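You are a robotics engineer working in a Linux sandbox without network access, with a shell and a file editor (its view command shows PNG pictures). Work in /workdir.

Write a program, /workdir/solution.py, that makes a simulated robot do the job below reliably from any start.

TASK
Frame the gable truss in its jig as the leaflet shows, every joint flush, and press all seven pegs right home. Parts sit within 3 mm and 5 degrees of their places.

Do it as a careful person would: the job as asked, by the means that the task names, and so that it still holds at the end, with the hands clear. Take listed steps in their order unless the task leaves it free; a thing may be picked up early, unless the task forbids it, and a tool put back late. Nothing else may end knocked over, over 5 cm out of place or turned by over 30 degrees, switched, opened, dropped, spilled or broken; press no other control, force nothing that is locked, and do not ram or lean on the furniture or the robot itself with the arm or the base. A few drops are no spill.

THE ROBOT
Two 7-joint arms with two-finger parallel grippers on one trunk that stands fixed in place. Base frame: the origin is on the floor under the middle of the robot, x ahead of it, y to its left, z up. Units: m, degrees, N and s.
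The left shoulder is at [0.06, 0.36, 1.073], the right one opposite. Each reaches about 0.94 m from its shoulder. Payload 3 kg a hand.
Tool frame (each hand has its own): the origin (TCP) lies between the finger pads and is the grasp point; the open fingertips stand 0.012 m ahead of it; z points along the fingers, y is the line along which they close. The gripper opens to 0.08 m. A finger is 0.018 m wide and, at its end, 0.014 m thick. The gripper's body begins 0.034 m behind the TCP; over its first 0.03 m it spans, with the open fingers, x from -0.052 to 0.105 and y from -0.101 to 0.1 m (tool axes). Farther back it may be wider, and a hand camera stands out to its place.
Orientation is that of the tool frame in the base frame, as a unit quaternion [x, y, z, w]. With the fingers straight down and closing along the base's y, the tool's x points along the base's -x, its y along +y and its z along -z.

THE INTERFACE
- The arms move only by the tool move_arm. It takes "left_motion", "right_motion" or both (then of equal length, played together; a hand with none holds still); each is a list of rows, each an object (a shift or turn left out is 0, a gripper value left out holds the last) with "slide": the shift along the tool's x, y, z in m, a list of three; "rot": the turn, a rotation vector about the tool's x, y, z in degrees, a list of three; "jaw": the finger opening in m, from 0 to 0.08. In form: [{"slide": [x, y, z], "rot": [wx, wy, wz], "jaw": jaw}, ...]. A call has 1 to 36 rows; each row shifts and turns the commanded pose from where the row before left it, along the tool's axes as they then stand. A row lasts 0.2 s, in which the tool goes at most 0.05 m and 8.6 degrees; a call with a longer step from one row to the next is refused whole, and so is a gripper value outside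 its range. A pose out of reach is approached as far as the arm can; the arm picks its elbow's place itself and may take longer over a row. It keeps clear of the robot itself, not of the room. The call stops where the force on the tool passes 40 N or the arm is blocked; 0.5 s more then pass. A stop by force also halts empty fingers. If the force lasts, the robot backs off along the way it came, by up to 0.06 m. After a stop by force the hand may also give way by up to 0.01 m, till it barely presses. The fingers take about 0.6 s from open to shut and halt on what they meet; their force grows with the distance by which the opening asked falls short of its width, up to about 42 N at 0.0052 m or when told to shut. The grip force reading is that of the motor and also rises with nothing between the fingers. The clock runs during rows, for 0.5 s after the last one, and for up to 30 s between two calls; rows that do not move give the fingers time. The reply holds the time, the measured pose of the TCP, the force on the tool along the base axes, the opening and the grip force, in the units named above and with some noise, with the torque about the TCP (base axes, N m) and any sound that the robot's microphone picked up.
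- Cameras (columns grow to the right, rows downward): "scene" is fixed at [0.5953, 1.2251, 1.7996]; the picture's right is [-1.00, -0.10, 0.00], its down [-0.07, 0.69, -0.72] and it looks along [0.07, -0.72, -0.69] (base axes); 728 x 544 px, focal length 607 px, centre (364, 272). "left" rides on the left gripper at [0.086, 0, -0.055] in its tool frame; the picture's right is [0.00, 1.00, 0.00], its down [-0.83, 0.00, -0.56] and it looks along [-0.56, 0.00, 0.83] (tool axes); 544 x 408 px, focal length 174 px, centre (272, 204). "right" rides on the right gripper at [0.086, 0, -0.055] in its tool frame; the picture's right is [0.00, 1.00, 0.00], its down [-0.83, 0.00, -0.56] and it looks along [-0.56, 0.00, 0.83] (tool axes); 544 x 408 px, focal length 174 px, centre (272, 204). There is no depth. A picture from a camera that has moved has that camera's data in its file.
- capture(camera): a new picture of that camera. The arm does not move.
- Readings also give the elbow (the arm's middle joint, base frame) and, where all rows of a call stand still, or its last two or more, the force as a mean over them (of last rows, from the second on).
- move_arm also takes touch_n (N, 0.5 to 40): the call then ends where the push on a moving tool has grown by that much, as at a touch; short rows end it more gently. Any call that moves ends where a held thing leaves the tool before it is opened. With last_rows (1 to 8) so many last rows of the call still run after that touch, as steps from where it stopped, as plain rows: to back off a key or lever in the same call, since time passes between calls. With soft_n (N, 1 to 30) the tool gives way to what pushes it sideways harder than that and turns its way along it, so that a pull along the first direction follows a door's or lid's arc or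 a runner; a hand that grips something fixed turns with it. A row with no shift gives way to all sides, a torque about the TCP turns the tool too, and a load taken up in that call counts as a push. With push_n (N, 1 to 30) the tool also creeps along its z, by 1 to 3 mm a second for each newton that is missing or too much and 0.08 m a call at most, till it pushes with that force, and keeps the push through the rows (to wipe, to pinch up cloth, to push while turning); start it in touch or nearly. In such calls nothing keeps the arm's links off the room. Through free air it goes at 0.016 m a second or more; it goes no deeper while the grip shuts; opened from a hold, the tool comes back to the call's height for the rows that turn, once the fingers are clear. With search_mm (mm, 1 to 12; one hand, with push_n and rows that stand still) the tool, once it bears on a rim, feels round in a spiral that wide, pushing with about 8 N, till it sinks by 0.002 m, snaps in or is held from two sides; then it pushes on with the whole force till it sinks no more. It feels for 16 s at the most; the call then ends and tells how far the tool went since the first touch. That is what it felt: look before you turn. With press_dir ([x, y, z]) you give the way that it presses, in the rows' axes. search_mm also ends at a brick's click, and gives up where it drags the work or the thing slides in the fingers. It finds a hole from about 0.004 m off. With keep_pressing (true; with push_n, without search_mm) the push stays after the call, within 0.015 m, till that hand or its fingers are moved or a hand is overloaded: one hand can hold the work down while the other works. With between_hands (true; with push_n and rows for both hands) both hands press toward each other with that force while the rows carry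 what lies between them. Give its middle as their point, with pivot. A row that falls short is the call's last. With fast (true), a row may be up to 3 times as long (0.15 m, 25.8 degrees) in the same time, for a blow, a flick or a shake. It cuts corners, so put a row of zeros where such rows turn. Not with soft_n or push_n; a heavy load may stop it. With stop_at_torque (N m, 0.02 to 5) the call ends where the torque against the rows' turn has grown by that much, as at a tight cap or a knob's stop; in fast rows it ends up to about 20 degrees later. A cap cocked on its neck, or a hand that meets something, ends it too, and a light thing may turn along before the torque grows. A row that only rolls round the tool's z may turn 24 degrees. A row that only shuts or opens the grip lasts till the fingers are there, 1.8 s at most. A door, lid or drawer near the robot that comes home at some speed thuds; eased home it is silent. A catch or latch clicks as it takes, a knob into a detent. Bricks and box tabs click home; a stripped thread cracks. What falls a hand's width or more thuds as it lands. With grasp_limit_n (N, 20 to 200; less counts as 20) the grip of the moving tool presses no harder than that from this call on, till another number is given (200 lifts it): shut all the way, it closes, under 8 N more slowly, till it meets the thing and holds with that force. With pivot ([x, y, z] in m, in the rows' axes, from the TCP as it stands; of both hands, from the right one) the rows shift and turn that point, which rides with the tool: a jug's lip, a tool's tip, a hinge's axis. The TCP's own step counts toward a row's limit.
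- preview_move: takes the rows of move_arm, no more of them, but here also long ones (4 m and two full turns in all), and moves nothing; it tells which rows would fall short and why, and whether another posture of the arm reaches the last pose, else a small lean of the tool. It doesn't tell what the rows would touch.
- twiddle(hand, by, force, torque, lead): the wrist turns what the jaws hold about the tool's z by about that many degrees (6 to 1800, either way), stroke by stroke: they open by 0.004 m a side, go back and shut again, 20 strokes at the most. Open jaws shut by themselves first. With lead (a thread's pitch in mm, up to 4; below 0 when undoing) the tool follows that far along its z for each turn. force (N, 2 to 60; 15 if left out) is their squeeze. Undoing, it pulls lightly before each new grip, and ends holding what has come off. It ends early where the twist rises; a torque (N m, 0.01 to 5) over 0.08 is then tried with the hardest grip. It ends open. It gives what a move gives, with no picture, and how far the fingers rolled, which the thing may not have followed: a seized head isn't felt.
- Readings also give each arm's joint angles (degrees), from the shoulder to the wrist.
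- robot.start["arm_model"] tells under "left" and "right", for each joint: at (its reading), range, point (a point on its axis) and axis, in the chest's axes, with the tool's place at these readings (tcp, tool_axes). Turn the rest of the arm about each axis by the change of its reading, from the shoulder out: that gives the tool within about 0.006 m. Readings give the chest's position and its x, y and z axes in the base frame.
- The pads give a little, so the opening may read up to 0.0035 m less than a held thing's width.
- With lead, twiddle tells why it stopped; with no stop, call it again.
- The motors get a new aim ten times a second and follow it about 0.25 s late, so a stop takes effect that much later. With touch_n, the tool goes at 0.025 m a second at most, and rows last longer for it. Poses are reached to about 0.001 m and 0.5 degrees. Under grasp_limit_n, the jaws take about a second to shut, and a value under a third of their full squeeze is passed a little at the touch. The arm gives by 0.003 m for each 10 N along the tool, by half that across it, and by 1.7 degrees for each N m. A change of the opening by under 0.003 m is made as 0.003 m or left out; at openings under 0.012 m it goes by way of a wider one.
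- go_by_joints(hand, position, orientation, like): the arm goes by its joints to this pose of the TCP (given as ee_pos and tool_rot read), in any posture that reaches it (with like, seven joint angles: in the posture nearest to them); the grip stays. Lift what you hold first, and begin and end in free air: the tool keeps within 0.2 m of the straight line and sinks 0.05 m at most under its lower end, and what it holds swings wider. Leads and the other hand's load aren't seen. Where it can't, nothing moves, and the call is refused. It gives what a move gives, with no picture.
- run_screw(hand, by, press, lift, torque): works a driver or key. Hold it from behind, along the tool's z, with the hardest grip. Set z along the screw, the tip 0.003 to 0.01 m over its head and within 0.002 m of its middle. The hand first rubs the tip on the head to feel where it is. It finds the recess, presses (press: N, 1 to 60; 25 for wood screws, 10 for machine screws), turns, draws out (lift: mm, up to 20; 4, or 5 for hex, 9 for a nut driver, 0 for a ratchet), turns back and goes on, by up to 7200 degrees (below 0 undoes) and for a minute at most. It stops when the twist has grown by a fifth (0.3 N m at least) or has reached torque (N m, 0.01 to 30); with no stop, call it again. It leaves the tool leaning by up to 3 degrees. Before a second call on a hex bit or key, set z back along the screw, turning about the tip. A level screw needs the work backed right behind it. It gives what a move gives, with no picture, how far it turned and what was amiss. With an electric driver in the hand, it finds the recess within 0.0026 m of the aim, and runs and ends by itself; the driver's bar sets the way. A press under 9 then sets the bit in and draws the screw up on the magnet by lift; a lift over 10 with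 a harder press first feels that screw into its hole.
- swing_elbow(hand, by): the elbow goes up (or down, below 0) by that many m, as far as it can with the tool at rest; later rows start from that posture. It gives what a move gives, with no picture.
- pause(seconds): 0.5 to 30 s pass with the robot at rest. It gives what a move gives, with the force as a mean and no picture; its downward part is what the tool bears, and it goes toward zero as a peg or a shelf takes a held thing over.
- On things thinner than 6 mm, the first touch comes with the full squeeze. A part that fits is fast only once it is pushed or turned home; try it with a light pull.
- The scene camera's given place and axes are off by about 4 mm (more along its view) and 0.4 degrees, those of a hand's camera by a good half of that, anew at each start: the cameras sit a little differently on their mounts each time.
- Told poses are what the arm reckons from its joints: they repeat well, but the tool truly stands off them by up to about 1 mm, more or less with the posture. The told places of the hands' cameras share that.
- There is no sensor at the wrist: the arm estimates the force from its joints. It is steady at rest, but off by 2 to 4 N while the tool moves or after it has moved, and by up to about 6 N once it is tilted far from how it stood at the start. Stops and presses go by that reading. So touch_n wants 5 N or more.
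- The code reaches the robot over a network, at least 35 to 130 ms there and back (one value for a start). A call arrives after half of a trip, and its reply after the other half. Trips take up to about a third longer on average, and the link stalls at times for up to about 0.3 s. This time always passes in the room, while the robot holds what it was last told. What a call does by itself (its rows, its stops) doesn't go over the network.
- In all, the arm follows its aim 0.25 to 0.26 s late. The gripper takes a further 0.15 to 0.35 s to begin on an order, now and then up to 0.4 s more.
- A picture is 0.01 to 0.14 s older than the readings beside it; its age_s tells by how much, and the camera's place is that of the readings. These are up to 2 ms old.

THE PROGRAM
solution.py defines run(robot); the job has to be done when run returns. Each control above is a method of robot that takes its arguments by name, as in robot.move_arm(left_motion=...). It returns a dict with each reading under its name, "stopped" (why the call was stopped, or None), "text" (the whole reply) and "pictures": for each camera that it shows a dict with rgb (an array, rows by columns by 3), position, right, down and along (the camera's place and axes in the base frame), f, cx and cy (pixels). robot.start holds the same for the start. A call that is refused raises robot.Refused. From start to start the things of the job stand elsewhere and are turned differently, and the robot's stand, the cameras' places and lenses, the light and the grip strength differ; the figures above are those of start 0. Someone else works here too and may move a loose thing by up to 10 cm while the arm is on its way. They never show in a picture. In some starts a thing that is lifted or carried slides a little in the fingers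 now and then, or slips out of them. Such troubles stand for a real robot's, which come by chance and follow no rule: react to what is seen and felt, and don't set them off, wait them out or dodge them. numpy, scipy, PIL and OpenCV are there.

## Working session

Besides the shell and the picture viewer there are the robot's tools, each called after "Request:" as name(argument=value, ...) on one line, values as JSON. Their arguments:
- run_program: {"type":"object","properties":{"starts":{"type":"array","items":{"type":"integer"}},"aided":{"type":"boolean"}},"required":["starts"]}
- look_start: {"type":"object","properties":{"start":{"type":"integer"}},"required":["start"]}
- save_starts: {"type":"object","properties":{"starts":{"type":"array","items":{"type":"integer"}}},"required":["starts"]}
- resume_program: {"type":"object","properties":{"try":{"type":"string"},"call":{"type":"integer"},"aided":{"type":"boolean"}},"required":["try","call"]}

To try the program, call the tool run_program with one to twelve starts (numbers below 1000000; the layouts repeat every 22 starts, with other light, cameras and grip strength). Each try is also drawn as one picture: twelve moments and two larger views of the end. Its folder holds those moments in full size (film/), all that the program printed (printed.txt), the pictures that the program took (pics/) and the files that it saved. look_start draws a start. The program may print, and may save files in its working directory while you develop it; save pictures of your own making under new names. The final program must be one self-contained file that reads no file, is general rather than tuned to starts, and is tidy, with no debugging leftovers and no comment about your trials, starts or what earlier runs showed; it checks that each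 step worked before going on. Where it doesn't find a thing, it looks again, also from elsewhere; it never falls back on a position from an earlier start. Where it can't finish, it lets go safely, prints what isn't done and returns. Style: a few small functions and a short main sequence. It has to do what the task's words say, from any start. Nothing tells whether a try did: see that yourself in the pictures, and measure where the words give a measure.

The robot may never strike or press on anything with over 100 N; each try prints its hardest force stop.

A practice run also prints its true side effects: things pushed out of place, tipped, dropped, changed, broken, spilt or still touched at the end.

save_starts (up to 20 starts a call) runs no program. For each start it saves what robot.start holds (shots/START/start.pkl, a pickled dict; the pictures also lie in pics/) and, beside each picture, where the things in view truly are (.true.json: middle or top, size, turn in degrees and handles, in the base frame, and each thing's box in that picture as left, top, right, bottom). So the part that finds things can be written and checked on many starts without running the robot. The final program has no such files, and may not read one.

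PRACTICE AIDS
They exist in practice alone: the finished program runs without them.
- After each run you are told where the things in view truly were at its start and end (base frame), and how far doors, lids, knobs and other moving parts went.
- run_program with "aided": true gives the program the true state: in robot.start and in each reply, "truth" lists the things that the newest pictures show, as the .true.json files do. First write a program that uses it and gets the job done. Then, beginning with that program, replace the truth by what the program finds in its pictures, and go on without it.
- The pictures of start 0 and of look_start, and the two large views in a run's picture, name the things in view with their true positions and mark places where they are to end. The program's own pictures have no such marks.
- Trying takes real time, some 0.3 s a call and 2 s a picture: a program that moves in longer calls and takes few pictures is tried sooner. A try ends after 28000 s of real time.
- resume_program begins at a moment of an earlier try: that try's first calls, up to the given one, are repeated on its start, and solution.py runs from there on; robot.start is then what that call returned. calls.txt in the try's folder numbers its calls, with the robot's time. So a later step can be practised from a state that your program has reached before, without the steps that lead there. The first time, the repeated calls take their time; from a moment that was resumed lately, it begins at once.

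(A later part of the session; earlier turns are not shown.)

```bash
cd /workdir/dev; cat build.sh; wc -l src/*.py; cat src/a_geom.py src/b_vision.py
```

```text
#!/bin/bash
# build.sh [dev file ...]: joins src/*.py into sol.py; solution.py = sol.py + dev files
cd /workdir/dev; python3 - "$@" <<'P'
import glob,sys
s='\n\n'.join(open(f).read() for f in sorted(glob.glob('src/*.py')))
open('sol.py','w').write(s)
open('../solution.py','w').write(s+''.join('\n\n'+open(f).read() for f in sys.argv[1:]))
P
  298 src/a_geom.py
  304 src/b_vision.py
  215 src/c_arm.py
  133 src/d_frame.py
  237 src/e_pegs.py
  186 src/z_main.py
 1373 total
"""Frame the gable truss in its jig and peg it.

All poses are 4 x 4 matrices in the jig's frame: the origin lies on the board under the tie beam's
middle, x points to the apex, y to the left. Each timber is drawn where it belongs in the truss, so
its pose is the identity once it is in its place. Drawings are in mm, everything else in m.
"""
import contextlib
import itertools
from collections import Counter

import cv2
import numpy as np
from numpy.linalg import inv, norm
from scipy.optimize import least_squares
from scipy.spatial.distance import cdist
from scipy.spatial.transform import Rotation

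X, Y, Z = np.eye(3)
HOME = np.eye(4)
BOARD_HEIGHT = 0.752        # rough height of the jig's board over the floor
BENCH = -0.012              # the bench top, from the board's top
BENCH_FRONT = -0.21         # the bench's front edge lies at least this far before the tie beam
BOARD_FRONT = -0.094        # the board's front edge
THICK = 0.038               # every timber's thickness
PEG_LENGTH, PEG_RADIUS = 0.055, 0.006
EDGE, BRINK, LINE, RIM = range(4)   # marks: a timber's outline, a step into the dark, a drawn line, a peg's outline


class Trouble(Exception):
    """A step did not work."""


# ---------------------------------------------------------------- geometry

def frame(xyz=(0, 0, 0), turn=(0, 0, 0)):
    pose = np.eye(4)
    pose[:3, :3] = Rotation.from_rotvec(turn, degrees=True).as_matrix()
    pose[:3, 3] = xyz
    return pose


def turn_of(pose):
    return Rotation.from_matrix(pose[:3, :3]).as_rotvec(degrees=True)


def apply(pose, points):
    return np.asarray(points) @ pose[:3, :3].T + pose[:3, 3]


def raised(pose, by):
    return frame(by * Z) @ pose


def unit(v):
    return v / (norm(v, axis=-1, keepdims=True) + 1e-12)


def bearing(v):
    return np.degrees(np.arctan2(v[1], v[0]))


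def lattice(*axes):
    return np.array(list(itertools.product(*axes)), float)


def stroke(a, b, kind, out=Z, rounding=0.0, step=2.5):
    """Marks along a straight line, a row each: place, tangent, outward side, rounding, kind."""
    a, b = np.array(a, float), np.array(b, float)
    count = max(1, round(norm(b - a) / step))
    return [[*(a + (i + 0.5) / count * (b - a) - rounding * out), *unit(b - a), *out, rounding, kind]
            for i in range(count)]


def circle(centre, radius, kind, facing=0, rounding=0.0):
    """Marks round a hole, or round a peg's end that faces up (1) or down (-1)."""
    spokes = [np.array([np.cos(a), np.sin(a), 0]) for a in np.radians(range(0, 360, 15))]
    return [[*(centre + radius * s), *np.cross(Z, s), *(s + facing * Z if facing else -s), rounding, kind]
            for s in spokes]


def edges(polygon, low, high, rounding=0.0):
    """Marks along the edges of an upright prism."""
    if cv2.contourArea(np.float32(polygon), True) < 0:
        polygon = polygon[::-1]
    marks, corners, up = [], np.c_[polygon, np.full(len(polygon), low)], (high - low) * Z
    for before, a, b in zip(np.roll(corners, 1, 0), corners, np.roll(corners, -1, 0)):
        out = np.cross(unit(b - a), Z)
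        marks += stroke(a, b, EDGE, out - Z) + stroke(a + up, b + up, EDGE, out + Z, rounding)
        marks += stroke(a, a + up, EDGE, out + np.cross(unit(a - before), Z))
    return marks


def rectangle(x0, x1, y0, y1):
    return np.array([(x0, y0), (x1, y0), (x1, y1), (x0, y1)], float)


def mirrored(points):
    return [(p[0], -p[1], *p[2:]) for p in points[::-1]]


class Shape:
    """Flat layers of polygons, with the marks by which a camera can place them."""
    centre, twin = HOME, None

    def __init__(self, layers, depth, marks):
        corners = np.vstack([polygon for layer in layers for polygon in layer])
        self.depth = depth
        self.low, self.high = np.r_[corners.min(0) - 2, 0], np.r_[corners.max(0) + 2, depth * len(layers)]
        self.cells = np.zeros((len(layers) + 2, *np.int32((self.high - self.low)[:2] * 2 + 1)), np.uint8)
        for cells, layer in zip(self.cells[1:], layers):
            for polygon in layer:
                cv2.fillPoly(cells, [np.int32((polygon - self.low[:2])[:, ::-1] * 32)], 1, shift=4)
        self.table = np.array(marks)
        self.prisms = [np.vstack([np.c_[polygon, np.full(len(polygon), depth * z)] for z in (i, i + 1)]) / 1000
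                       for i, layer in enumerate(layers) for polygon in layer]
        grid = (lattice(*map(np.arange, self.low, self.high, (6, 6, 9.5))) + 4.5 * Z) / 1000
        self.core = grid[self.holds(grid)]

    def lying(self, rolls=0):
        """The pose in which it lies along x on the origin, rolled by so many quarter turns."""
        return HOME

    def squared(self, pose):
        """The pose into which level fingers roll it as they shut."""
        return pose

    def outline(self, rolls=0):
        return [cv2.convexHull(np.float32(apply(self.lying(rolls), prism)[:, :2]))[:, 0] for prism in self.prisms]

    def holds(self, points):
        """Which of these points (own frame) lie in the wood."""
        index = (points * 1000 - self.low)[..., [2, 0, 1]] * [1 / self.depth, 2, 2] + [1, 0.5, 0.5]
        index = np.int32(np.clip(index, 0, np.array(self.cells.shape) - 1))
        return self.cells[index[..., 0], index[..., 1], index[..., 2]] > 0

    def crosses(self, eye, points, beyond=np.inf):
        """Which rays from the eye (own frame) meet the wood, up to `beyond` times the way to the points."""
        rays = points - eye
        ends = np.sort((np.array([self.low, self.high])[:, None] / 1000 - eye) / (rays + 1e-12), axis=0)
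        enter, leave = np.maximum(ends[0].max(1), 0), np.minimum(ends[1].min(1), beyond)
        met = leave > enter
        steps = np.linspace(enter[met] + 1e-4, leave[met] - 1e-4, 40)
        met[met] = self.holds(eye + steps[..., None] * rays[met]).any(0)
        return met

    def marks(self, eye):
        """The marks that show from the eye (own frame): places, tangents, outward sides, kinds."""
        points, tangents, kinds = self.table[:, :3] / 1000, self.table[:, 3:6], self.table[:, 10]
        out = unit(np.cross(points - eye, tangents))
        out *= np.where((out * self.table[:, 6:9]).sum(1, keepdims=True) < 0, -1, 1)
        points = points + self.table[:, 9:10] / 1000 * out
        outer = np.isin(kinds, (EDGE, RIM))
        shown = ~self.crosses(eye, points + 0.0013 * out, np.where(outer, np.inf, 0.98))
        sunk = (kinds == BRINK) & (points[:, 2] < 0.03)
        shown[sunk] = ~self.crosses(eye * [1, 1, 0.88], points[sunk], 0.98)
        shown &= outer | (abs(unit(points - eye)[:, 2]) > 0.3)
        return points[shown], tangents[shown], out[shown], kinds[shown]


class Timber(Shape):
    """A half-lapped member. `hold` is where it balances in a grip, `shifts` are other grips along it."""
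    height = THICK

    def __init__(self, name, lower, upper, holes, hold, axis, width, shifts, letter=None, marks=()):
        layers = [[np.array(p, float) for p in layer] for layer in (lower, upper)]
        marks = sum([edges(p, 0, 19) for p in layers[0]] + [edges(p, 19, 38, 1.6) for p in layers[1]], list(marks))
        for x, y, z in holes:
            marks += circle(np.array([x, y, min(z, 37)]), 6.5, BRINK)
        self.axis = np.r_[axis, 0.0]
        if letter is not None:
            stem, across = np.r_[hold[:2], 38] + letter * self.axis, 5.5 * np.cross(Z, self.axis)
            marks += stroke(stem - across, stem + across, LINE, step=0.6)
        super().__init__(layers, 19, marks)
        self.name, self.width, self.shifts = name, width / 1000, np.array(shifts) / 1000
        self.centre = frame(np.array(hold) / 1000, bearing(axis) * Z)
        self.peg_holes = [np.array(hole) / 1000 for hole in holes if hole[2] == 38]
        self.middle = raised(self.centre, THICK / 2 - self.centre[2, 3])
        section = lattice((-0.008, 0.008), (-0.45 * self.width, 0.45 * self.width), (0.01, 0.03))
        self.solid = [s for s in sorted([0, *self.shifts], key=abs)
                      if self.holds(apply(inv(self.lying()), section + s * X)).all()]

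    def section(self, rolls):
        """Its width and height when it has rolled by so many quarter turns."""
        return (THICK, self.width) if rolls % 2 else (self.width, THICK)

    def lying(self, rolls=0):
        return frame(self.section(rolls)[1] / 2 * Z, 90 * rolls * X) @ inv(self.middle)

    def roll(self, pose):
        """How far it has rolled about its length, in quarter turns."""
        return bearing((pose @ self.centre)[2, [2, 1]]) / 90

    def squared(self, pose):
        return pose @ self.middle @ frame(turn=90 * (round(self.roll(pose)) - self.roll(pose)) * X) @ inv(self.middle)

    def lookalikes(self, pose):
        """The poses in which it takes up much the same room: rolled, or turned end for end."""
        return [self.squared(pose) @ self.middle @ frame(turn=flip * Z) @ frame(turn=roll * X) @ inv(self.middle)
                for flip in (0, 180) for roll in range(0, 360, 90)]

    def levelled(self, pose):
        """The nearest pose in which it lies flat on the board or the bench."""
        lying = self.lying(round(self.roll(pose)))
        middle = (pose @ self.middle)[:3, 3]
        return frame((*middle[:2], floor_under(middle)), bearing(pose[:3, :3] @ self.axis) * Z) @ lying


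class Peg(Shape):
    """A peg standing on its origin."""
    name, width, height, centre = "peg", 2 * PEG_RADIUS, PEG_LENGTH, frame((0, 0, PEG_LENGTH - 0.005))

    def __init__(self):
        marks = stroke((6, 0, 2), (6, 0, 53), RIM, X, 6) + stroke((-6, 0, 2), (-6, 0, 53), RIM, -X, 6)
        marks += circle(53 * Z, 4, RIM, 1, 2) + circle(2 * Z, 4, RIM, -1, 2)
        super().__init__([[np.array(circle(0 * Z, 6, RIM))[:, :2]]], 55, marks)

    def lying(self, rolls=0):
        return frame(PEG_RADIUS * Z, 90 * Y) @ frame(-PEG_LENGTH / 2 * Z)

    def squared(self, pose):
        """One that is seen nearly flat on the board or the bench lies exactly so."""
        middle, axis = apply(pose, PEG_LENGTH / 2 * Z), pose[:3, 2]
        rest = np.r_[middle[:2], floor_under(middle) + PEG_RADIUS]
        if middle[2] > rest[2] + 0.005:
            return pose
        return frame(rest, np.degrees(axis[2]) * unit(np.cross(Z, axis))) @ frame(-middle) @ pose


class Rack(Shape):
    """The block in which the loose pegs stand."""
    name = "peg block"
    slots = lattice((-0.021, 0.021), (-0.0645, -0.0215, 0.0215, 0.0645), [0.008])

    def __init__(self):
        top = np.c_[rectangle(-42.5, 42.5, -90, 90), [28] * 4]
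        marks = [m for a, b in zip(np.roll(top, 1, 0), top) for m in stroke(a, b, BRINK, np.cross(unit(b - a), Z))]
        super().__init__([[top[:, :2]]], 28, marks)


class Jig(Shape):
    """The board's drawn outline and the six blocks that hold the tie beam."""
    centre, board = frame((0.08, 0, 0)), rectangle(-174, 174, -370, 370) / 1000

    def __init__(self):
        lines = [[(19, 0), (19, 335), (-19, 335), (-19, 0)], [(-69, 0), (-47, 28.5), (221, 28.5), (243, 0)],
                 [(218.75, 0), (-28.75, 330), (-69, 330), (-69, 320.3), (171.25, 0)],
                 [(68, 9), (28, 9), (116.7, 127.3), (136.7, 100.6), (68, 9)]]
        blocks = [rectangle(20, 41, 104, 156), rectangle(-44, -20, 100, 162), rectangle(-19, 19, 338, 362)]
        marks = [m for line in lines + [mirrored(line) for line in lines] for a, b in zip(line, line[1:])
                 for m in stroke((*a, 0), (*b, 0), LINE, step=3)]
        super().__init__([blocks + [block * [1, -1] for block in blocks]], 11, marks)


def both_sides(name, lower, upper, holes, hold, axis, width, shifts, letters):
    left = Timber("left " + name, lower, upper, holes, hold, axis, width, shifts, letters[0])
    right = Timber("right " + name, [mirrored(p) for p in lower], [mirrored(p) for p in upper],
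                   mirrored(holes), *mirrored([axis, hold]), width, shifts, letters[1])
    left.twin, right.twin = right, left
    return [left, right]


def draw_timbers():
    """The six timbers in the leaflet's order."""
    inner, end = [(-19, 29.5), (19, 29.5), (19, 201.3), (-19, 252)], [(-19, 318.7), (19, 268), (19, 335), (-19, 335)]
    shoulders = [mark for y, out, side in ((201.3, 1, 1), (201.3, 1, -1), (268, -1, 1), (268, -1, -1))
                 for mark in stroke((19, side * y, 37.5), (-19, side * (y + 50.7), 37.5), BRINK,
                                    out * (0.8 * X + 0.6 * side * Y), step=5)]
    tie = Timber("tie beam", [[(-19, -335), (19, -335), (19, 335), (-19, 335)]],
                 [inner, end, mirrored(inner), mirrored(end)], [(0, 0, 19), (0, 260, 19), (0, -260, 19)],
                 hold=(0, 0, 17), axis=(0, 1), width=38, shifts=(-160, -100, -40, 40, 100, 160), marks=shoulders)
    side = [(148.6, 28.5), (83.9, 28.5), (68.5, 8), (26, 8), (41.4, 28.5), (-47, 28.5)]
    post = Timber("king post", [[(-69, 0), (-47, -28.5), (-20, -28.5), (-20, 28.5), (-47, 28.5)],
                                [(20, -28.5), (221, -28.5), (243, 0), (221, 28.5), (20, 28.5)]],
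                  [[(170, 0)] + side + [(-69, 0)] + mirrored(side),
                   [(220, 0), (198.6, -28.5), (221, -28.5), (243, 0), (221, 28.5), (198.6, 28.5)]],
                  [(0, 0, 38), (184.1, 14.5, 19), (184.1, -14.5, 19)],
                  hold=(96, 0, 28), axis=(1, 0), width=57, shifts=(-130, -96, -66, 15, 30, 114))
    struts = both_sides("strut", [[(43.4, 29.5), (83.4, 29.5), (136.7, 100.6), (116.7, 127.3)]],
                        [[(28, 9), (68, 9), (115.6, 72.5), (95.6, 99.2)]], [(118.1, 102.5, 19)],
                        hold=(90, 65, 28), axis=(0.6, 0.8), width=32, shifts=(-15,), letters=(-17.9, -25.1))
    rafters = both_sides("rafter", [[(149.1, 29.5), (196.6, 29.5), (20, 265), (20, 201.7), (95.6, 100.8),
                                     (116.7, 129), (138, 100.6), (116.9, 72.5)],
                                    [(-20, 255), (-20, 318.3), (-28.75, 330), (-69, 330), (-69, 320.3)]],
                         [[(170.9, 0.5), (218.4, 0.5), (-28.75, 330), (-69, 330), (-69, 320.3)]],
                         [(184.1, 14.5, 38), (118.1, 102.5, 38), (0, 260, 38)],
                         hold=(72, 164, 28), axis=(0.6, -0.8), width=38, shifts=range(-180, 181, 15),
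                         letters=(-25.2, -17.8))
    return [tie, post] + struts + rafters


JIG, RACK, TIMBERS = Jig(), Rack(), draw_timbers()
HOLES = sorted((hole * [1, 1, 0] for timber in TIMBERS for hole in timber.peg_holes), key=lambda hole: -hole[1])
PEGS = [Peg() for _ in HOLES]
< truncated lines 310-342 >
...7 * self.focal):] = 0

    def project(self, points):
        seen = apply(inv(self.pose), points)
        return self.middle + self.focal * seen[..., :2] / np.maximum(seen[..., 2:], 1e-4)


def sample(image, pixels):
    shape = pixels.shape[:-1] + image.shape[2:]
    if not pixels.size:
        return np.zeros(shape)
    where = np.clip(pixels, -9, 9999).astype(np.float32).reshape(len(pixels), -1, 2)
    return cv2.remap(image, where, None, cv2.INTER_LINEAR).reshape(shape)


def colour_balance(view):
    """Gains that take the colour cast out of a view of the bare board, whose colour pales with the light."""
    pixels = view.project(lattice(np.arange(-0.08, 0.24, 0.01), np.arange(-0.3, 0.3, 0.01), [0]))
    board = sample(view.rgb, pixels[sample(view.free, pixels) > 0]) + 1
    board = board[board[:, 0] <= max(250, np.percentile(board[:, 0], 20))]
    green = board[:, 1:2]
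    return np.median([1.068, 1, 0.874] * green * (green / 210) ** [-0.2, 0, 0.25] / board, axis=0)


def tones(rgb):
    """Warmth, greenness and lightness, as logarithms so that exposure changes the first two little."""
    r, g, b = np.moveaxis(np.log(rgb + 8), -1, 0)
    return r - b, g - r, (r + g) / 2


def materials(rgb):
    """Which pixels look like timber, like the bench, and like pale wood."""
    warm, green, light = tones(rgb)
    timber, bench = warm > np.interp(light, (4.7, 5.5), (0.68, 0.38)), green > 0.09
    return timber, bench, (warm > 0.07) & (light > 4.7) & ~timber & ~bench


def timber_tint(rgb):
    timber, bench, pale = materials(rgb)
    return 1.0 * timber - bench - pale


def pale_tint(rgb):
    timber, bench, pale = materials(rgb)
    return 1.0 * pale - bench - timber


def peg_tint(rgb):
    """Oak is yellower than the board and less red than the timber; bright colours pale."""
    warm, green, light = tones(rgb)
    glare = np.maximum(light - 4.8, 0)
    return np.tanh(np.minimum(8 * (warm + green + 0.23 * glare - 0.35), 5 * (warm + 3.6 * green - 0.4 * glare + 0.42)))


def visible_marks(view, shape, pose, others):
    """The shape's marks that lie in the picture and clear of the other things."""
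    eye = view.pose[:3, 3]
    points, tangents, out, kinds = shape.marks(apply(inv(pose), eye))
    keep = sample(view.free, view.project(apply(pose, points))) > 0
    for (other, where), aside in itertools.product(others, (-0.002, 0.003)):
        beside = apply(inv(where) @ pose, (points + aside * out)[keep])
        keep[keep] = ~other.crosses(apply(inv(where), eye), beside, np.where(kinds[keep] == EDGE, np.inf, 1))
    return points[keep], tangents[keep], out[keep], kinds[keep]


def read_profiles(colours, kinds):
    """Where each mark shows in its colour profile (pixels from the middle), and whether it does."""
    warm, green, light = tones(colours)
    cooler = np.maximum(warm[:, 2:-8] - warm[:, 8:-2], green[:, 8:-2] - green[:, 2:-8]) / 0.16
    glare = np.clip(2 * (light[:, :-10] - 5), 0, 1)
    contrast = norm(np.log(colours[:, 3:-7] + 8) - np.log(colours[:, 7:-3] + 8), axis=2) / (0.18 - 0.13 * glare)
    contrast = np.maximum(contrast, (green[:, 2:-8] - green[:, 8:-2]) / 0.07)
    strength = np.choose(np.int32(kinds)[:, None], [
        cooler,
        np.maximum(cooler, (light[:, 3:-7] - light[:, 7:-3]) / 0.15),
        (np.minimum(light[:, :-10], light[:, 10:]) - light[:, 5:-5]) / 0.07,
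        contrast ** 0.2 * (warm[:, :-10] > 0.35 - 0.1 * glare)])
    middle = (strength.shape[1] - 1) / 2
    best = (strength * (1 - 0.4 * np.linspace(-1, 1, strength.shape[1]) ** 2)).argmax(1)
    rows = np.arange(len(best))
    near = colours[rows[:, None], best[:, None] + np.arange(11)]
    slope = np.maximum((np.diff(near[:, 1:10], axis=1) * (near[:, 9:10] - near[:, 1:2])).sum(2), 0) ** 2 + 1e-9
    grey = near[..., :2].sum(2)
    dip = np.linspace(grey[:, 0], grey[:, -1], 11).T - grey
    dip = np.maximum(dip - 0.3 * dip.max(1, keepdims=True), 0) + 1e-9
    fine = np.where(kinds == LINE, dip @ np.arange(-5, 6) / dip.sum(1), slope @ np.arange(-3.5, 4) / slope.sum(1))
    return (best + fine - middle) / 2, strength[rows, best] > 1


def match(view, shape, pose, reach, others):
    """Seek each visible mark within `reach` pixels: places, pixels found, normals, found or not, kinds."""
    points, tangents, out, kinds = visible_marks(view, shape, pose, others)
    if not len(points):
        return points, np.zeros((0, 2)), np.zeros((0, 2)), np.zeros(0, bool), kinds
    pixels, ahead, outside = (view.project(apply(pose, points + 1e-4 * d)) for d in (0, tangents, out))
    along = unit(ahead - pixels)
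    normals = along[:, ::-1] * [1, -1]
    normals *= np.where((normals * (outside - pixels)).sum(1, keepdims=True) < 0, -1, 1)
    across = np.arange(-reach - 2.5, reach + 2.6, 0.5)[:, None] * normals[:, None]
    colours = np.mean([sample(view.rgb, (pixels + k * along)[:, None] + across) for k in (-1, 0, 1)], axis=0)
    offsets, found = read_profiles(colours, kinds)
    return points, pixels + offsets[:, None] * normals, normals, found, kinds


def agreement(shape, pose, views, others):
    """The shares of the visible marks that show where they should: of the outline, and of the details."""
    rows = []
    for view in views:
        points, pixels, normals, found, kinds = match(view, shape, pose, 2, others)
        points = apply(pose, points)
        allowed = np.maximum(1.3, 0.0007 * view.focal / norm(points - view.pose[:3, 3], axis=1))
        rows.append([found & (abs(((view.project(points) - pixels) * normals).sum(1)) < allowed), kinds == EDGE])
    agree, outline = np.hstack(rows)
    return {name: agree[group].mean() for name, group in (("outline", outline), ("details", ~outline))
            if group.sum() >= max(12, len(agree) / 25)}


def fit(shape, guess, views, slack, reach, others=()):
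    """Pull a shape onto its marks in the views. Returns its pose and the share of marks that agree.

    `slack` is how far the guess may be off: along, across and up in mm, then roll, pitch and yaw in degrees.
    """
    def posed(change):
        return guess @ shape.centre @ frame(change[:3] / 1000, change[3:]) @ inv(shape.centre)

    def misses(change):
        return np.concatenate([((view.project(apply(posed(change), points)) - pixels) * normals).sum(1)
                               for view, (points, pixels, normals, _, _) in zip(views, matches)])

    change, stiffness = np.zeros(6), np.array(slack, float) ** -2
    for span in [s for s in (24, 16, 11, 7, 5, 3, 2, 2) if s <= reach]:
        matches = [match(view, shape, posed(change), span, others) for view in views]
        found = np.concatenate([m[3] for m in matches])
        miss, step = misses(change), np.zeros(6)
        slopes = np.stack([(misses(change + e / 100) - miss) * 100 for e in np.eye(6)], axis=1)
        for scale in np.geomspace(span, max(span / 8, 0.4), 6):
            weighed = slopes.T * found / (1 + ((miss + slopes @ step) / scale) ** 2)
            step = -np.linalg.solve(weighed @ slopes + np.diag(stiffness), weighed @ miss + stiffness * change)
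        change += step
    return posed(change), min(agreement(shape, posed(change), views, others).values(), default=0)


class Plan:
    """A map from above of where the views show a tint at all of the given heights."""

    def __init__(self, views, tint, heights, low, high, cell):
        self.low, self.cell = np.array(low), cell
        x, y = np.meshgrid(*(np.arange(a, b, cell) for a, b in zip(low, high)), indexing="ij")
        total, weights = np.zeros(x.shape), np.full(x.shape, 1.0)
        for view in views:
            tinted = np.float32(tint(cv2.GaussianBlur(view.rgb, (0, 0), 0.7)) * view.free)
            levels = [np.dstack([x, y, np.full(x.shape, z)]) for z in heights]
            vote = np.min([sample(tinted, view.project(level)) for level in levels], axis=0)
            weight = (view.focal / norm(levels[0] - view.pose[:3, 3], axis=2) / 100) ** 2
            total += weight * vote
            weights += weight * abs(vote)
        self.votes = np.float32(total / weights)

    def blank(self, things):
        for thing, pose in things:
            cells = (apply(pose, thing.table[:, :3] / 1000)[:, :2] - self.low) / self.cell
            cv2.fillConvexPoly(self.votes, cv2.convexHull(np.int32(cells[:, ::-1].round())), 0)

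    def stencil(self, outline, yaw):
        half = int(max(norm(p, axis=1).max() for p in outline) / self.cell) + 6
        inside = np.zeros((2 * half + 1,) * 2, np.uint8)
        for polygon in outline:
            cells = polygon @ frame(turn=yaw * Z)[:2, :2].T / self.cell + half
            cv2.fillPoly(inside, [np.int32(cells[:, ::-1] * 16)], 1, shift=4)
        ring = cv2.dilate(inside, cv2.getStructuringElement(cv2.MORPH_ELLIPSE, (9, 9))) - inside
        return np.float32(inside / inside.sum() - ring / ring.sum()) / 2

    def candidates(self, outline, yaws, count):
        """The places where an outline fits best, as (x, y, yaw)."""
        peaks = []
        for yaw in yaws:
            score = cv2.filter2D(self.votes, -1, self.stencil(outline, yaw), borderType=cv2.BORDER_CONSTANT)
            tops = np.argwhere((score == cv2.dilate(score, np.ones((7, 7)))) & (score > 0.2))
            peaks += [(score[i, j], *(self.low + self.cell * np.array([i, j])), yaw) for i, j in tops]
        chosen = []
        for _, x, y, yaw in sorted(peaks, reverse=True):
            if len(chosen) < count and all(np.hypot(x - a, y - b) > 0.025 or 20 < (yaw - c) % 360 < 340
                                           for a, b, c in chosen):
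                chosen.append((x, y, yaw))
        return chosen


def find_jig(views):
    """The jig's pose in the views' frame, or None."""
    plan = Plan(views, pale_tint, [BOARD_HEIGHT], (0.2, -0.9), (1.3, 1.2), 0.005)
    fits = [fit(JIG, frame((x, y, BOARD_HEIGHT), yaw * Z) @ inv(JIG.centre), [view], (15, 15, 5, 0.3, 0.3, 3), 7)
            for x, y, yaw in plan.candidates([JIG.board], range(-30, 31, 2), 3) for view in views]
    pose, share = max(fits, key=lambda f: f[1], default=(None, 0))
    return pose if share > 0.55 else None


def overlap(thing, pose, others):
    """The share of a thing that would lie inside the others or the bench."""
    core = apply(pose, thing.core)
    return np.mean(np.any([core[:, 2] < floor_under(core)]
                          + [other.holds(apply(inv(where), core)) for other, where in others], axis=0))


def merit(thing, pose, views, others):
    """How well a pose explains the views, from 0 to 1; 0 where the thing cannot lie or is hardly seen."""
    in_hole = thing in PEGS and abs(pose[2, 2]) > 0.97
    if (overlap(thing, raised(pose, 0.035 * in_hole), others) > 0.15
            or sum(len(visible_marks(view, thing, pose, others)[0]) for view in views) < 80):
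        return 0
    shares = agreement(thing, pose, views, others)
    details = shares.get("details", 0.6)
    return 0.75 * shares.get("outline", details) + 0.25 * details


def best_fit(thing, guesses, views, slack, reach, others, best=(None, 0)):
    """The best of the guesses once they are fitted, or the best so far, as (pose, merit)."""
    poses = [fit(thing, guess, views, slack, reach, others)[0] for guess in guesses]
    return max([best] + [(pose, merit(thing, pose, views, others)) for pose in poses], key=lambda rated: rated[1])


def flat_guesses(thing, views, others, area, floor, count, rolls=0):
    """Poses in which a timber or the peg block may lie at about this height."""
    area = np.clip(area + np.array([[-1], [1]]) * max(0, np.vstack(thing.outline()).max() - 0.1), *WORK_AREA)
    plan = Plan(views, pale_tint if thing is RACK else timber_tint, [floor + 0.008, floor + 0.027], *area, 0.004)
    plan.blank([(other, pose) for other, pose in others if floor < 0.02])
    return [frame((x, y, floor), yaw * Z) @ thing.lying(rolls)
            for x, y, yaw in plan.candidates(thing.outline(rolls), range(0, 360, 4), count)]


def ground(spots, others):
    """The points over these spots on which a peg would come to rest."""
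    column = np.c_[spots, np.zeros(len(spots))] + np.arange(BENCH - 0.001, 0.04, 0.002)[:, None, None] * Z
    solid = np.any([column[..., 2] < floor_under(column)] + [
        other.holds(apply(inv(pose), column)) for other, pose in others + [(JIG, HOME)]], axis=0)
    return np.c_[spots, np.where(solid, column[..., 2], -1).max(0) + 0.001]


def peg_guesses(views, others, area, count):
    """Poses in which a loose peg may lie, lean or stand: where its colour stands out in the views."""
    def tint_at(points):
        return np.mean([sample(tinted, view.project(points)) for view, tinted in zip(views, tints)], axis=(0, 2))

    tints = [np.float32(peg_tint(cv2.GaussianBlur(view.rgb, (0, 0), 0.7)) * view.free) for view in views]
    feet = ground(lattice(*map(np.arange, *area, (0.004, 0.004))), others)
    rod, rated = lattice([0], [0], np.linspace(0.006, 0.049, 4)), []
    for pitch, yaw in [(90, 0), *itertools.product((0, 15, 40, 65), range(0, 360, 12))]:
        turn = frame(PEG_RADIUS * np.cos(np.radians(pitch)) * Z, yaw * Z) @ frame(turn=(90 - pitch) * Y)
        inside, left, right, ends = (tint_at(feet[:, None] + apply(turn, points))
                                     for points in (rod, rod + 0.01 * Y, rod - 0.01 * Y, [-0.007 * Z, 0.062 * Z]))
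        score = inside - 0.6 * np.maximum(left, right) - 0.3 * ends - 0.15 * (0 < pitch < 90)
        rated += [(score[i], frame(feet[i]) @ turn) for i in np.argsort(-score)[:40]]
    chosen = []
    for _, pose in sorted(rated, key=lambda r: -r[0]):
        if len(chosen) < count and all(norm(apply(pose - other, PEG_LENGTH / 2 * Z)) > 0.01 for other in chosen):
            chosen += [pose] * bool(overlap(PEGS[0], pose, others) < 0.3)
    return chosen


def search_peg(peg, views, others, area):
    guesses = peg_guesses(views, others, area, 14) + [frame(hole + 0.015 * Z) for hole in HOLES]
    guesses += [pose @ frame(slot) for other, pose in others if other is RACK for slot in RACK.slots]
    resting = best_fit(peg, guesses, views, (0.05, 5, 8, 12, 0.1, 0.01), 7, others)
    return best_fit(peg, guesses, views, (5, 5, 8, 12, 12, 0.01), 7, others, resting)


def search(thing, views, others, area, fallen):
    """The best match in an area for a thing that lies flat on the bench or may have fallen, as (pose, merit)."""
    if thing in PEGS:
        return search_peg(thing, views, others, area)
    best = best_fit(thing, flat_guesses(thing, views, others, area, BENCH, 8), views, (15, 10, 1, 0.3, 0.3, 5), 7, others)
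    for rolls, floor in itertools.product((0, 1, -1, 2), (-0.006, 0.012, 0.036)):
        if fallen and best[1] < 0.92:
            guesses = flat_guesses(thing, views, others, area, floor, 6, rolls)
            best = best_fit(thing, guesses, views, (15, 10, 10, 8, 8, 5), 11, others, best)
    if fallen and 0 < best[1] < 0.92:
        best = best_fit(thing, thing.lookalikes(best[0]), views, (15, 10, 10, 8, 8, 5), 11, others, best)
    return best
```

```bash
cat /tmp/bash_jobs.1000/611a907872d4/stdout | tail -60; cat /tmp/bash_jobs.1000/611a907872d4/stderr | tail
```

```text
30.26 right strut 527 was 0.97 now 0.87 [ -96 -535    3] 89 E 96% of 831/831  O 0% of 0 14s
30.26 right strut 561 was 0.98 now 0.99 [-135 -199   15] 0 E 98% of 532/532  O 100% of 117 1s
30.26 left rafter 617 was 0.98 now 0.99 [ 75 160  46] 1 E 98% of 931/1561  O 100% of 311 6s
30.26 tie beam 641 was 0.84 now 0.84 [ 0  0 15] 2 E 83% of 2209/2847  O 85% of 111 37s
30.26 right rafter 682 was 0.97 now 0.99 [ 104 -436   14] 1 E 100% of 1807/1809  O 97% of 264 2s
22.20 left strut 86 was 0.83 now 0.92 [-84 295  15] -90 E 94% of 574/574  O 83% of 66 12s
22.20 left strut 111 was 0.99 now 0.99 [-150 -272   15] 0 E 98% of 427/427  O 100% of 103 1s
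22.20 left strut 124 was 0.97 now 0.98 [-159 -219   15] 0 E 97% of 558/558  O 100% of 142 1s
22.16 left rafter 191 was 0.96 now 0.97 [125 415  15] 0 E 95% of 1096/1105  O 99% of 222 2s
22.6 right strut 135 was 0.85 now 0.94 [-129 -246   17] 0 E 96% of 888/888  O 85% of 168 1s
30.25 tie beam 53 was 0.79 now 0.96 [-66  14  16] 0 E 97% of 1607/1634  O 88% of 263 3s
30.25 tie beam 89 was 0.97 now 0.88 [-145  -57    8] -92 E 96% of 1460/1479  O 100% of 3 41s
30.25 tie beam 119 was 0.89 now 0.82 [-129   48    6] 101 E 89% of 1815/1824  O 66% of 24 36s
30.25 tie beam 134 was 0.91 now 0.85 [-130   48    6] -1 E 95% of 3113/3126  O 52% of 337 35s
30.25 tie beam 164 was 0.97 now 0.88 [-136   47    8] -92 E 97% of 1531/1531  O 100% of 4 28s
30.25 tie beam 194 was 0.89 now 0.85 [-129  -47    7] -1 E 97% of 1528/1528  O 46% of 239 29s
30.25 tie beam 210 was 0.91 now 0.90 [-129  -48    5] 0 E 97% of 2979/2990  O 65% of 348 36s
30.25 tie beam 240 was 0.97 now 0.87 [-140    0    8] -92 E 96% of 1469/1469  O 100% of 1 29s
30.25 tie beam 272 was 0.83 now 0.80 [-134    1    6] 0 E 90% of 1431/1431  O 47% of 229 30s
30.25 tie beam 288 was 0.85 now 0.84 [-134    1    5] 0 E 92% of 3105/3105  O 56% of 332 35s
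30.25 tie beam 318 was 0.97 now 0.88 [-137    2    8] -92 E 97% of 1468/1468  O 0% of 0 29s
30.25 tie beam 350 was 0.89 now 0.82 [-129   50    6] 101 E 89% of 1782/1791  O 52% of 23 31s
30.25 tie beam 365 was 0.92 now 0.84 [-130   50    6] -1 E 95% of 3106/3118  O 50% of 337 32s
30.25 tie beam 395 was 0.96 now 0.87 [-136  -50    8] -92 E 96% of 1568/1581  O 82% of 17 32s
30.24 tie beam 55 was 0.68 now 0.66 [ -5 -42  21] 80 E 68% of 1759/1842  O 15% of 32 39s
30.24 tie beam 69 was 0.67 now 0.65 [-6  0 21] 80 E 67% of 1716/1801  O 21% of 19 38s
30.24 tie beam 77 was 0.91 now 0.74 [-6 -1 26] -116 E 78% of 1807/1883  O 46% of 52 39s
30.24 king post 170 was 0.94 now 0.96 [95 52 52] 0 E 95% of 967/1046  O 97% of 143 3s
30.24 left strut 214 was 0.95 now 0.87 [-78 392  12] -93 E 95% of 507/636  O 0% of 0 14s
30.24 left strut 253 was 0.92 now 0.84 [-112 -298    4] -92 E 91% of 656/656  O 0% of 0 14s
30.24 left strut 286 was 0.97 now 0.98 [-134 -297   15] 0 E 97% of 558/558  O 100% of 117 1s
30.24 right strut 328 was 0.48 now 0.49 [  45 -717   16] -67 E 45% of 746/746  O 0% of 0 13s
30.24 right strut 337 was 0.48 now 0.50 [  61 -709   11] 163 E 47% of 997/997  O 0% of 0 14s
30.24 right strut 346 was 0.92 now 0.58 [ 203 -712    1] 162 E 57% of 983/983  O 0% of 0 15s
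30.24 right strut 363 was 0.42 now 0.42 [ -29 -420   33] 180 E 36% of 150/400  O 0% of 0 11s
30.24 right strut 374 was 0.36 now 0.31 [  79 -428   31] -172 E 21% of 195/790  O 0% of 0 11s
30.24 right strut 385 was 0.52 now 0.58 [ 201 -712    0] 162 E 57% of 992/992  O 0% of 0 15s
30.24 right strut 397 was 0.4 now 0.36 [   9 -140   62] 92 E 28% of 177/491  O 0% of 0 12s
30.24 right strut 405 was 0.46 now 0.22 [   9 -106   56] 100 E 9% of 197/633  O 0% of 0 13s
30.24 right strut 413 was 0.52 now 0.40 [ 15 -43  63] 172 E 33% of 214/437  O 0% of 0 11s
30.24 right strut 421 was 0.33 now 0.31 [  4 276  44] 173 E 21% of 159/497  O 0% of 0 11s
30.24 right strut 431 was 0.67 now 0.65 [179 714  -3] 145 E 66% of 828/828  O 0% of 0 12s
30.24 right strut 439 was 0.41 now 0.56 [102 697  18] 37 E 64% of 778/778  O 31% of 76 13s
30.24 right strut 447 was 0.34 now 0.38 [-21 160  49] 83 E 30% of 307/873  O 0% of 0 12s
30.24 right strut 455 was 0.27 now 0.37 [ -20 -153   46] 85 E 29% of 328/751  O 0% of 0 12s
30.24 right strut 464 was 0.31 now 0.30 [ -33 -174   34] -179 E 19% of 224/529  O 0% of 0 12s
30.24 right strut 472 was 0.36 now 0.42 [ -27 -768   46] 179 E 35% of 721/721  O 0% of 0 16s
30.29 tie beam 55 was 0.69 now 0.90 [-2 -3 24] 9 E 89% of 1996/2181  O 88% of 231 36s
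30.29 tie beam 91 was 0.87 now 0.94 [-114   52    4] 0 E 98% of 1697/1709  O 80% of 264 2s
30.29 tie beam 121 was 0.98 now 0.89 [-138    0    7] 91 E 98% of 1450/1471  O 66% of 9 28s
30.29 tie beam 151 was 0.83 now 0.80 [-129    1    7] 3 E 95% of 1530/1567  O 32% of 221 29s
30.29 tie beam 181 was 0.96 now 0.87 [-141    0    7] 91 E 96% of 1439/1459  O 83% of 6 28s
30.29 tie beam 211 was 0.83 now 0.85 [-128    2    6] 2 E 97% of 1551/1578  O 47% of 223 29s
30.29 tie beam 263 was 0.96 now 0.87 [-141    0    7] 92 E 96% of 1426/1450  O 80% of 5 29s
30.29 tie beam 293 was 0.83 now 0.82 [-128    2    6] 2 E 94% of 1555/1582  O 44% of 222 30s
30.29 tie beam 323 was 0.98 now 0.89 [-137   -1    7] 91 E 98% of 1452/1485  O 80% of 15 30s
30.29 tie beam 353 was 0.81 now 0.75 [-131    1   10] 94 E 80% of 1537/1571  O 45% of 22 31s
30.29 tie beam 383 was 0.94 now 0.86 [-141   -2    7] -91 E 94% of 1559/1588  O 85% of 14 31s
30.29 tie beam 413 was 0.84 now 0.81 [-129    1    7] -3 E 90% of 1547/1582  O 53% of 262 31s
30.29 tie beam 443 was 0.97 now 0.88 [-141    1    7] 91 E 96% of 1440/1453  O 80% of 5 32s
```

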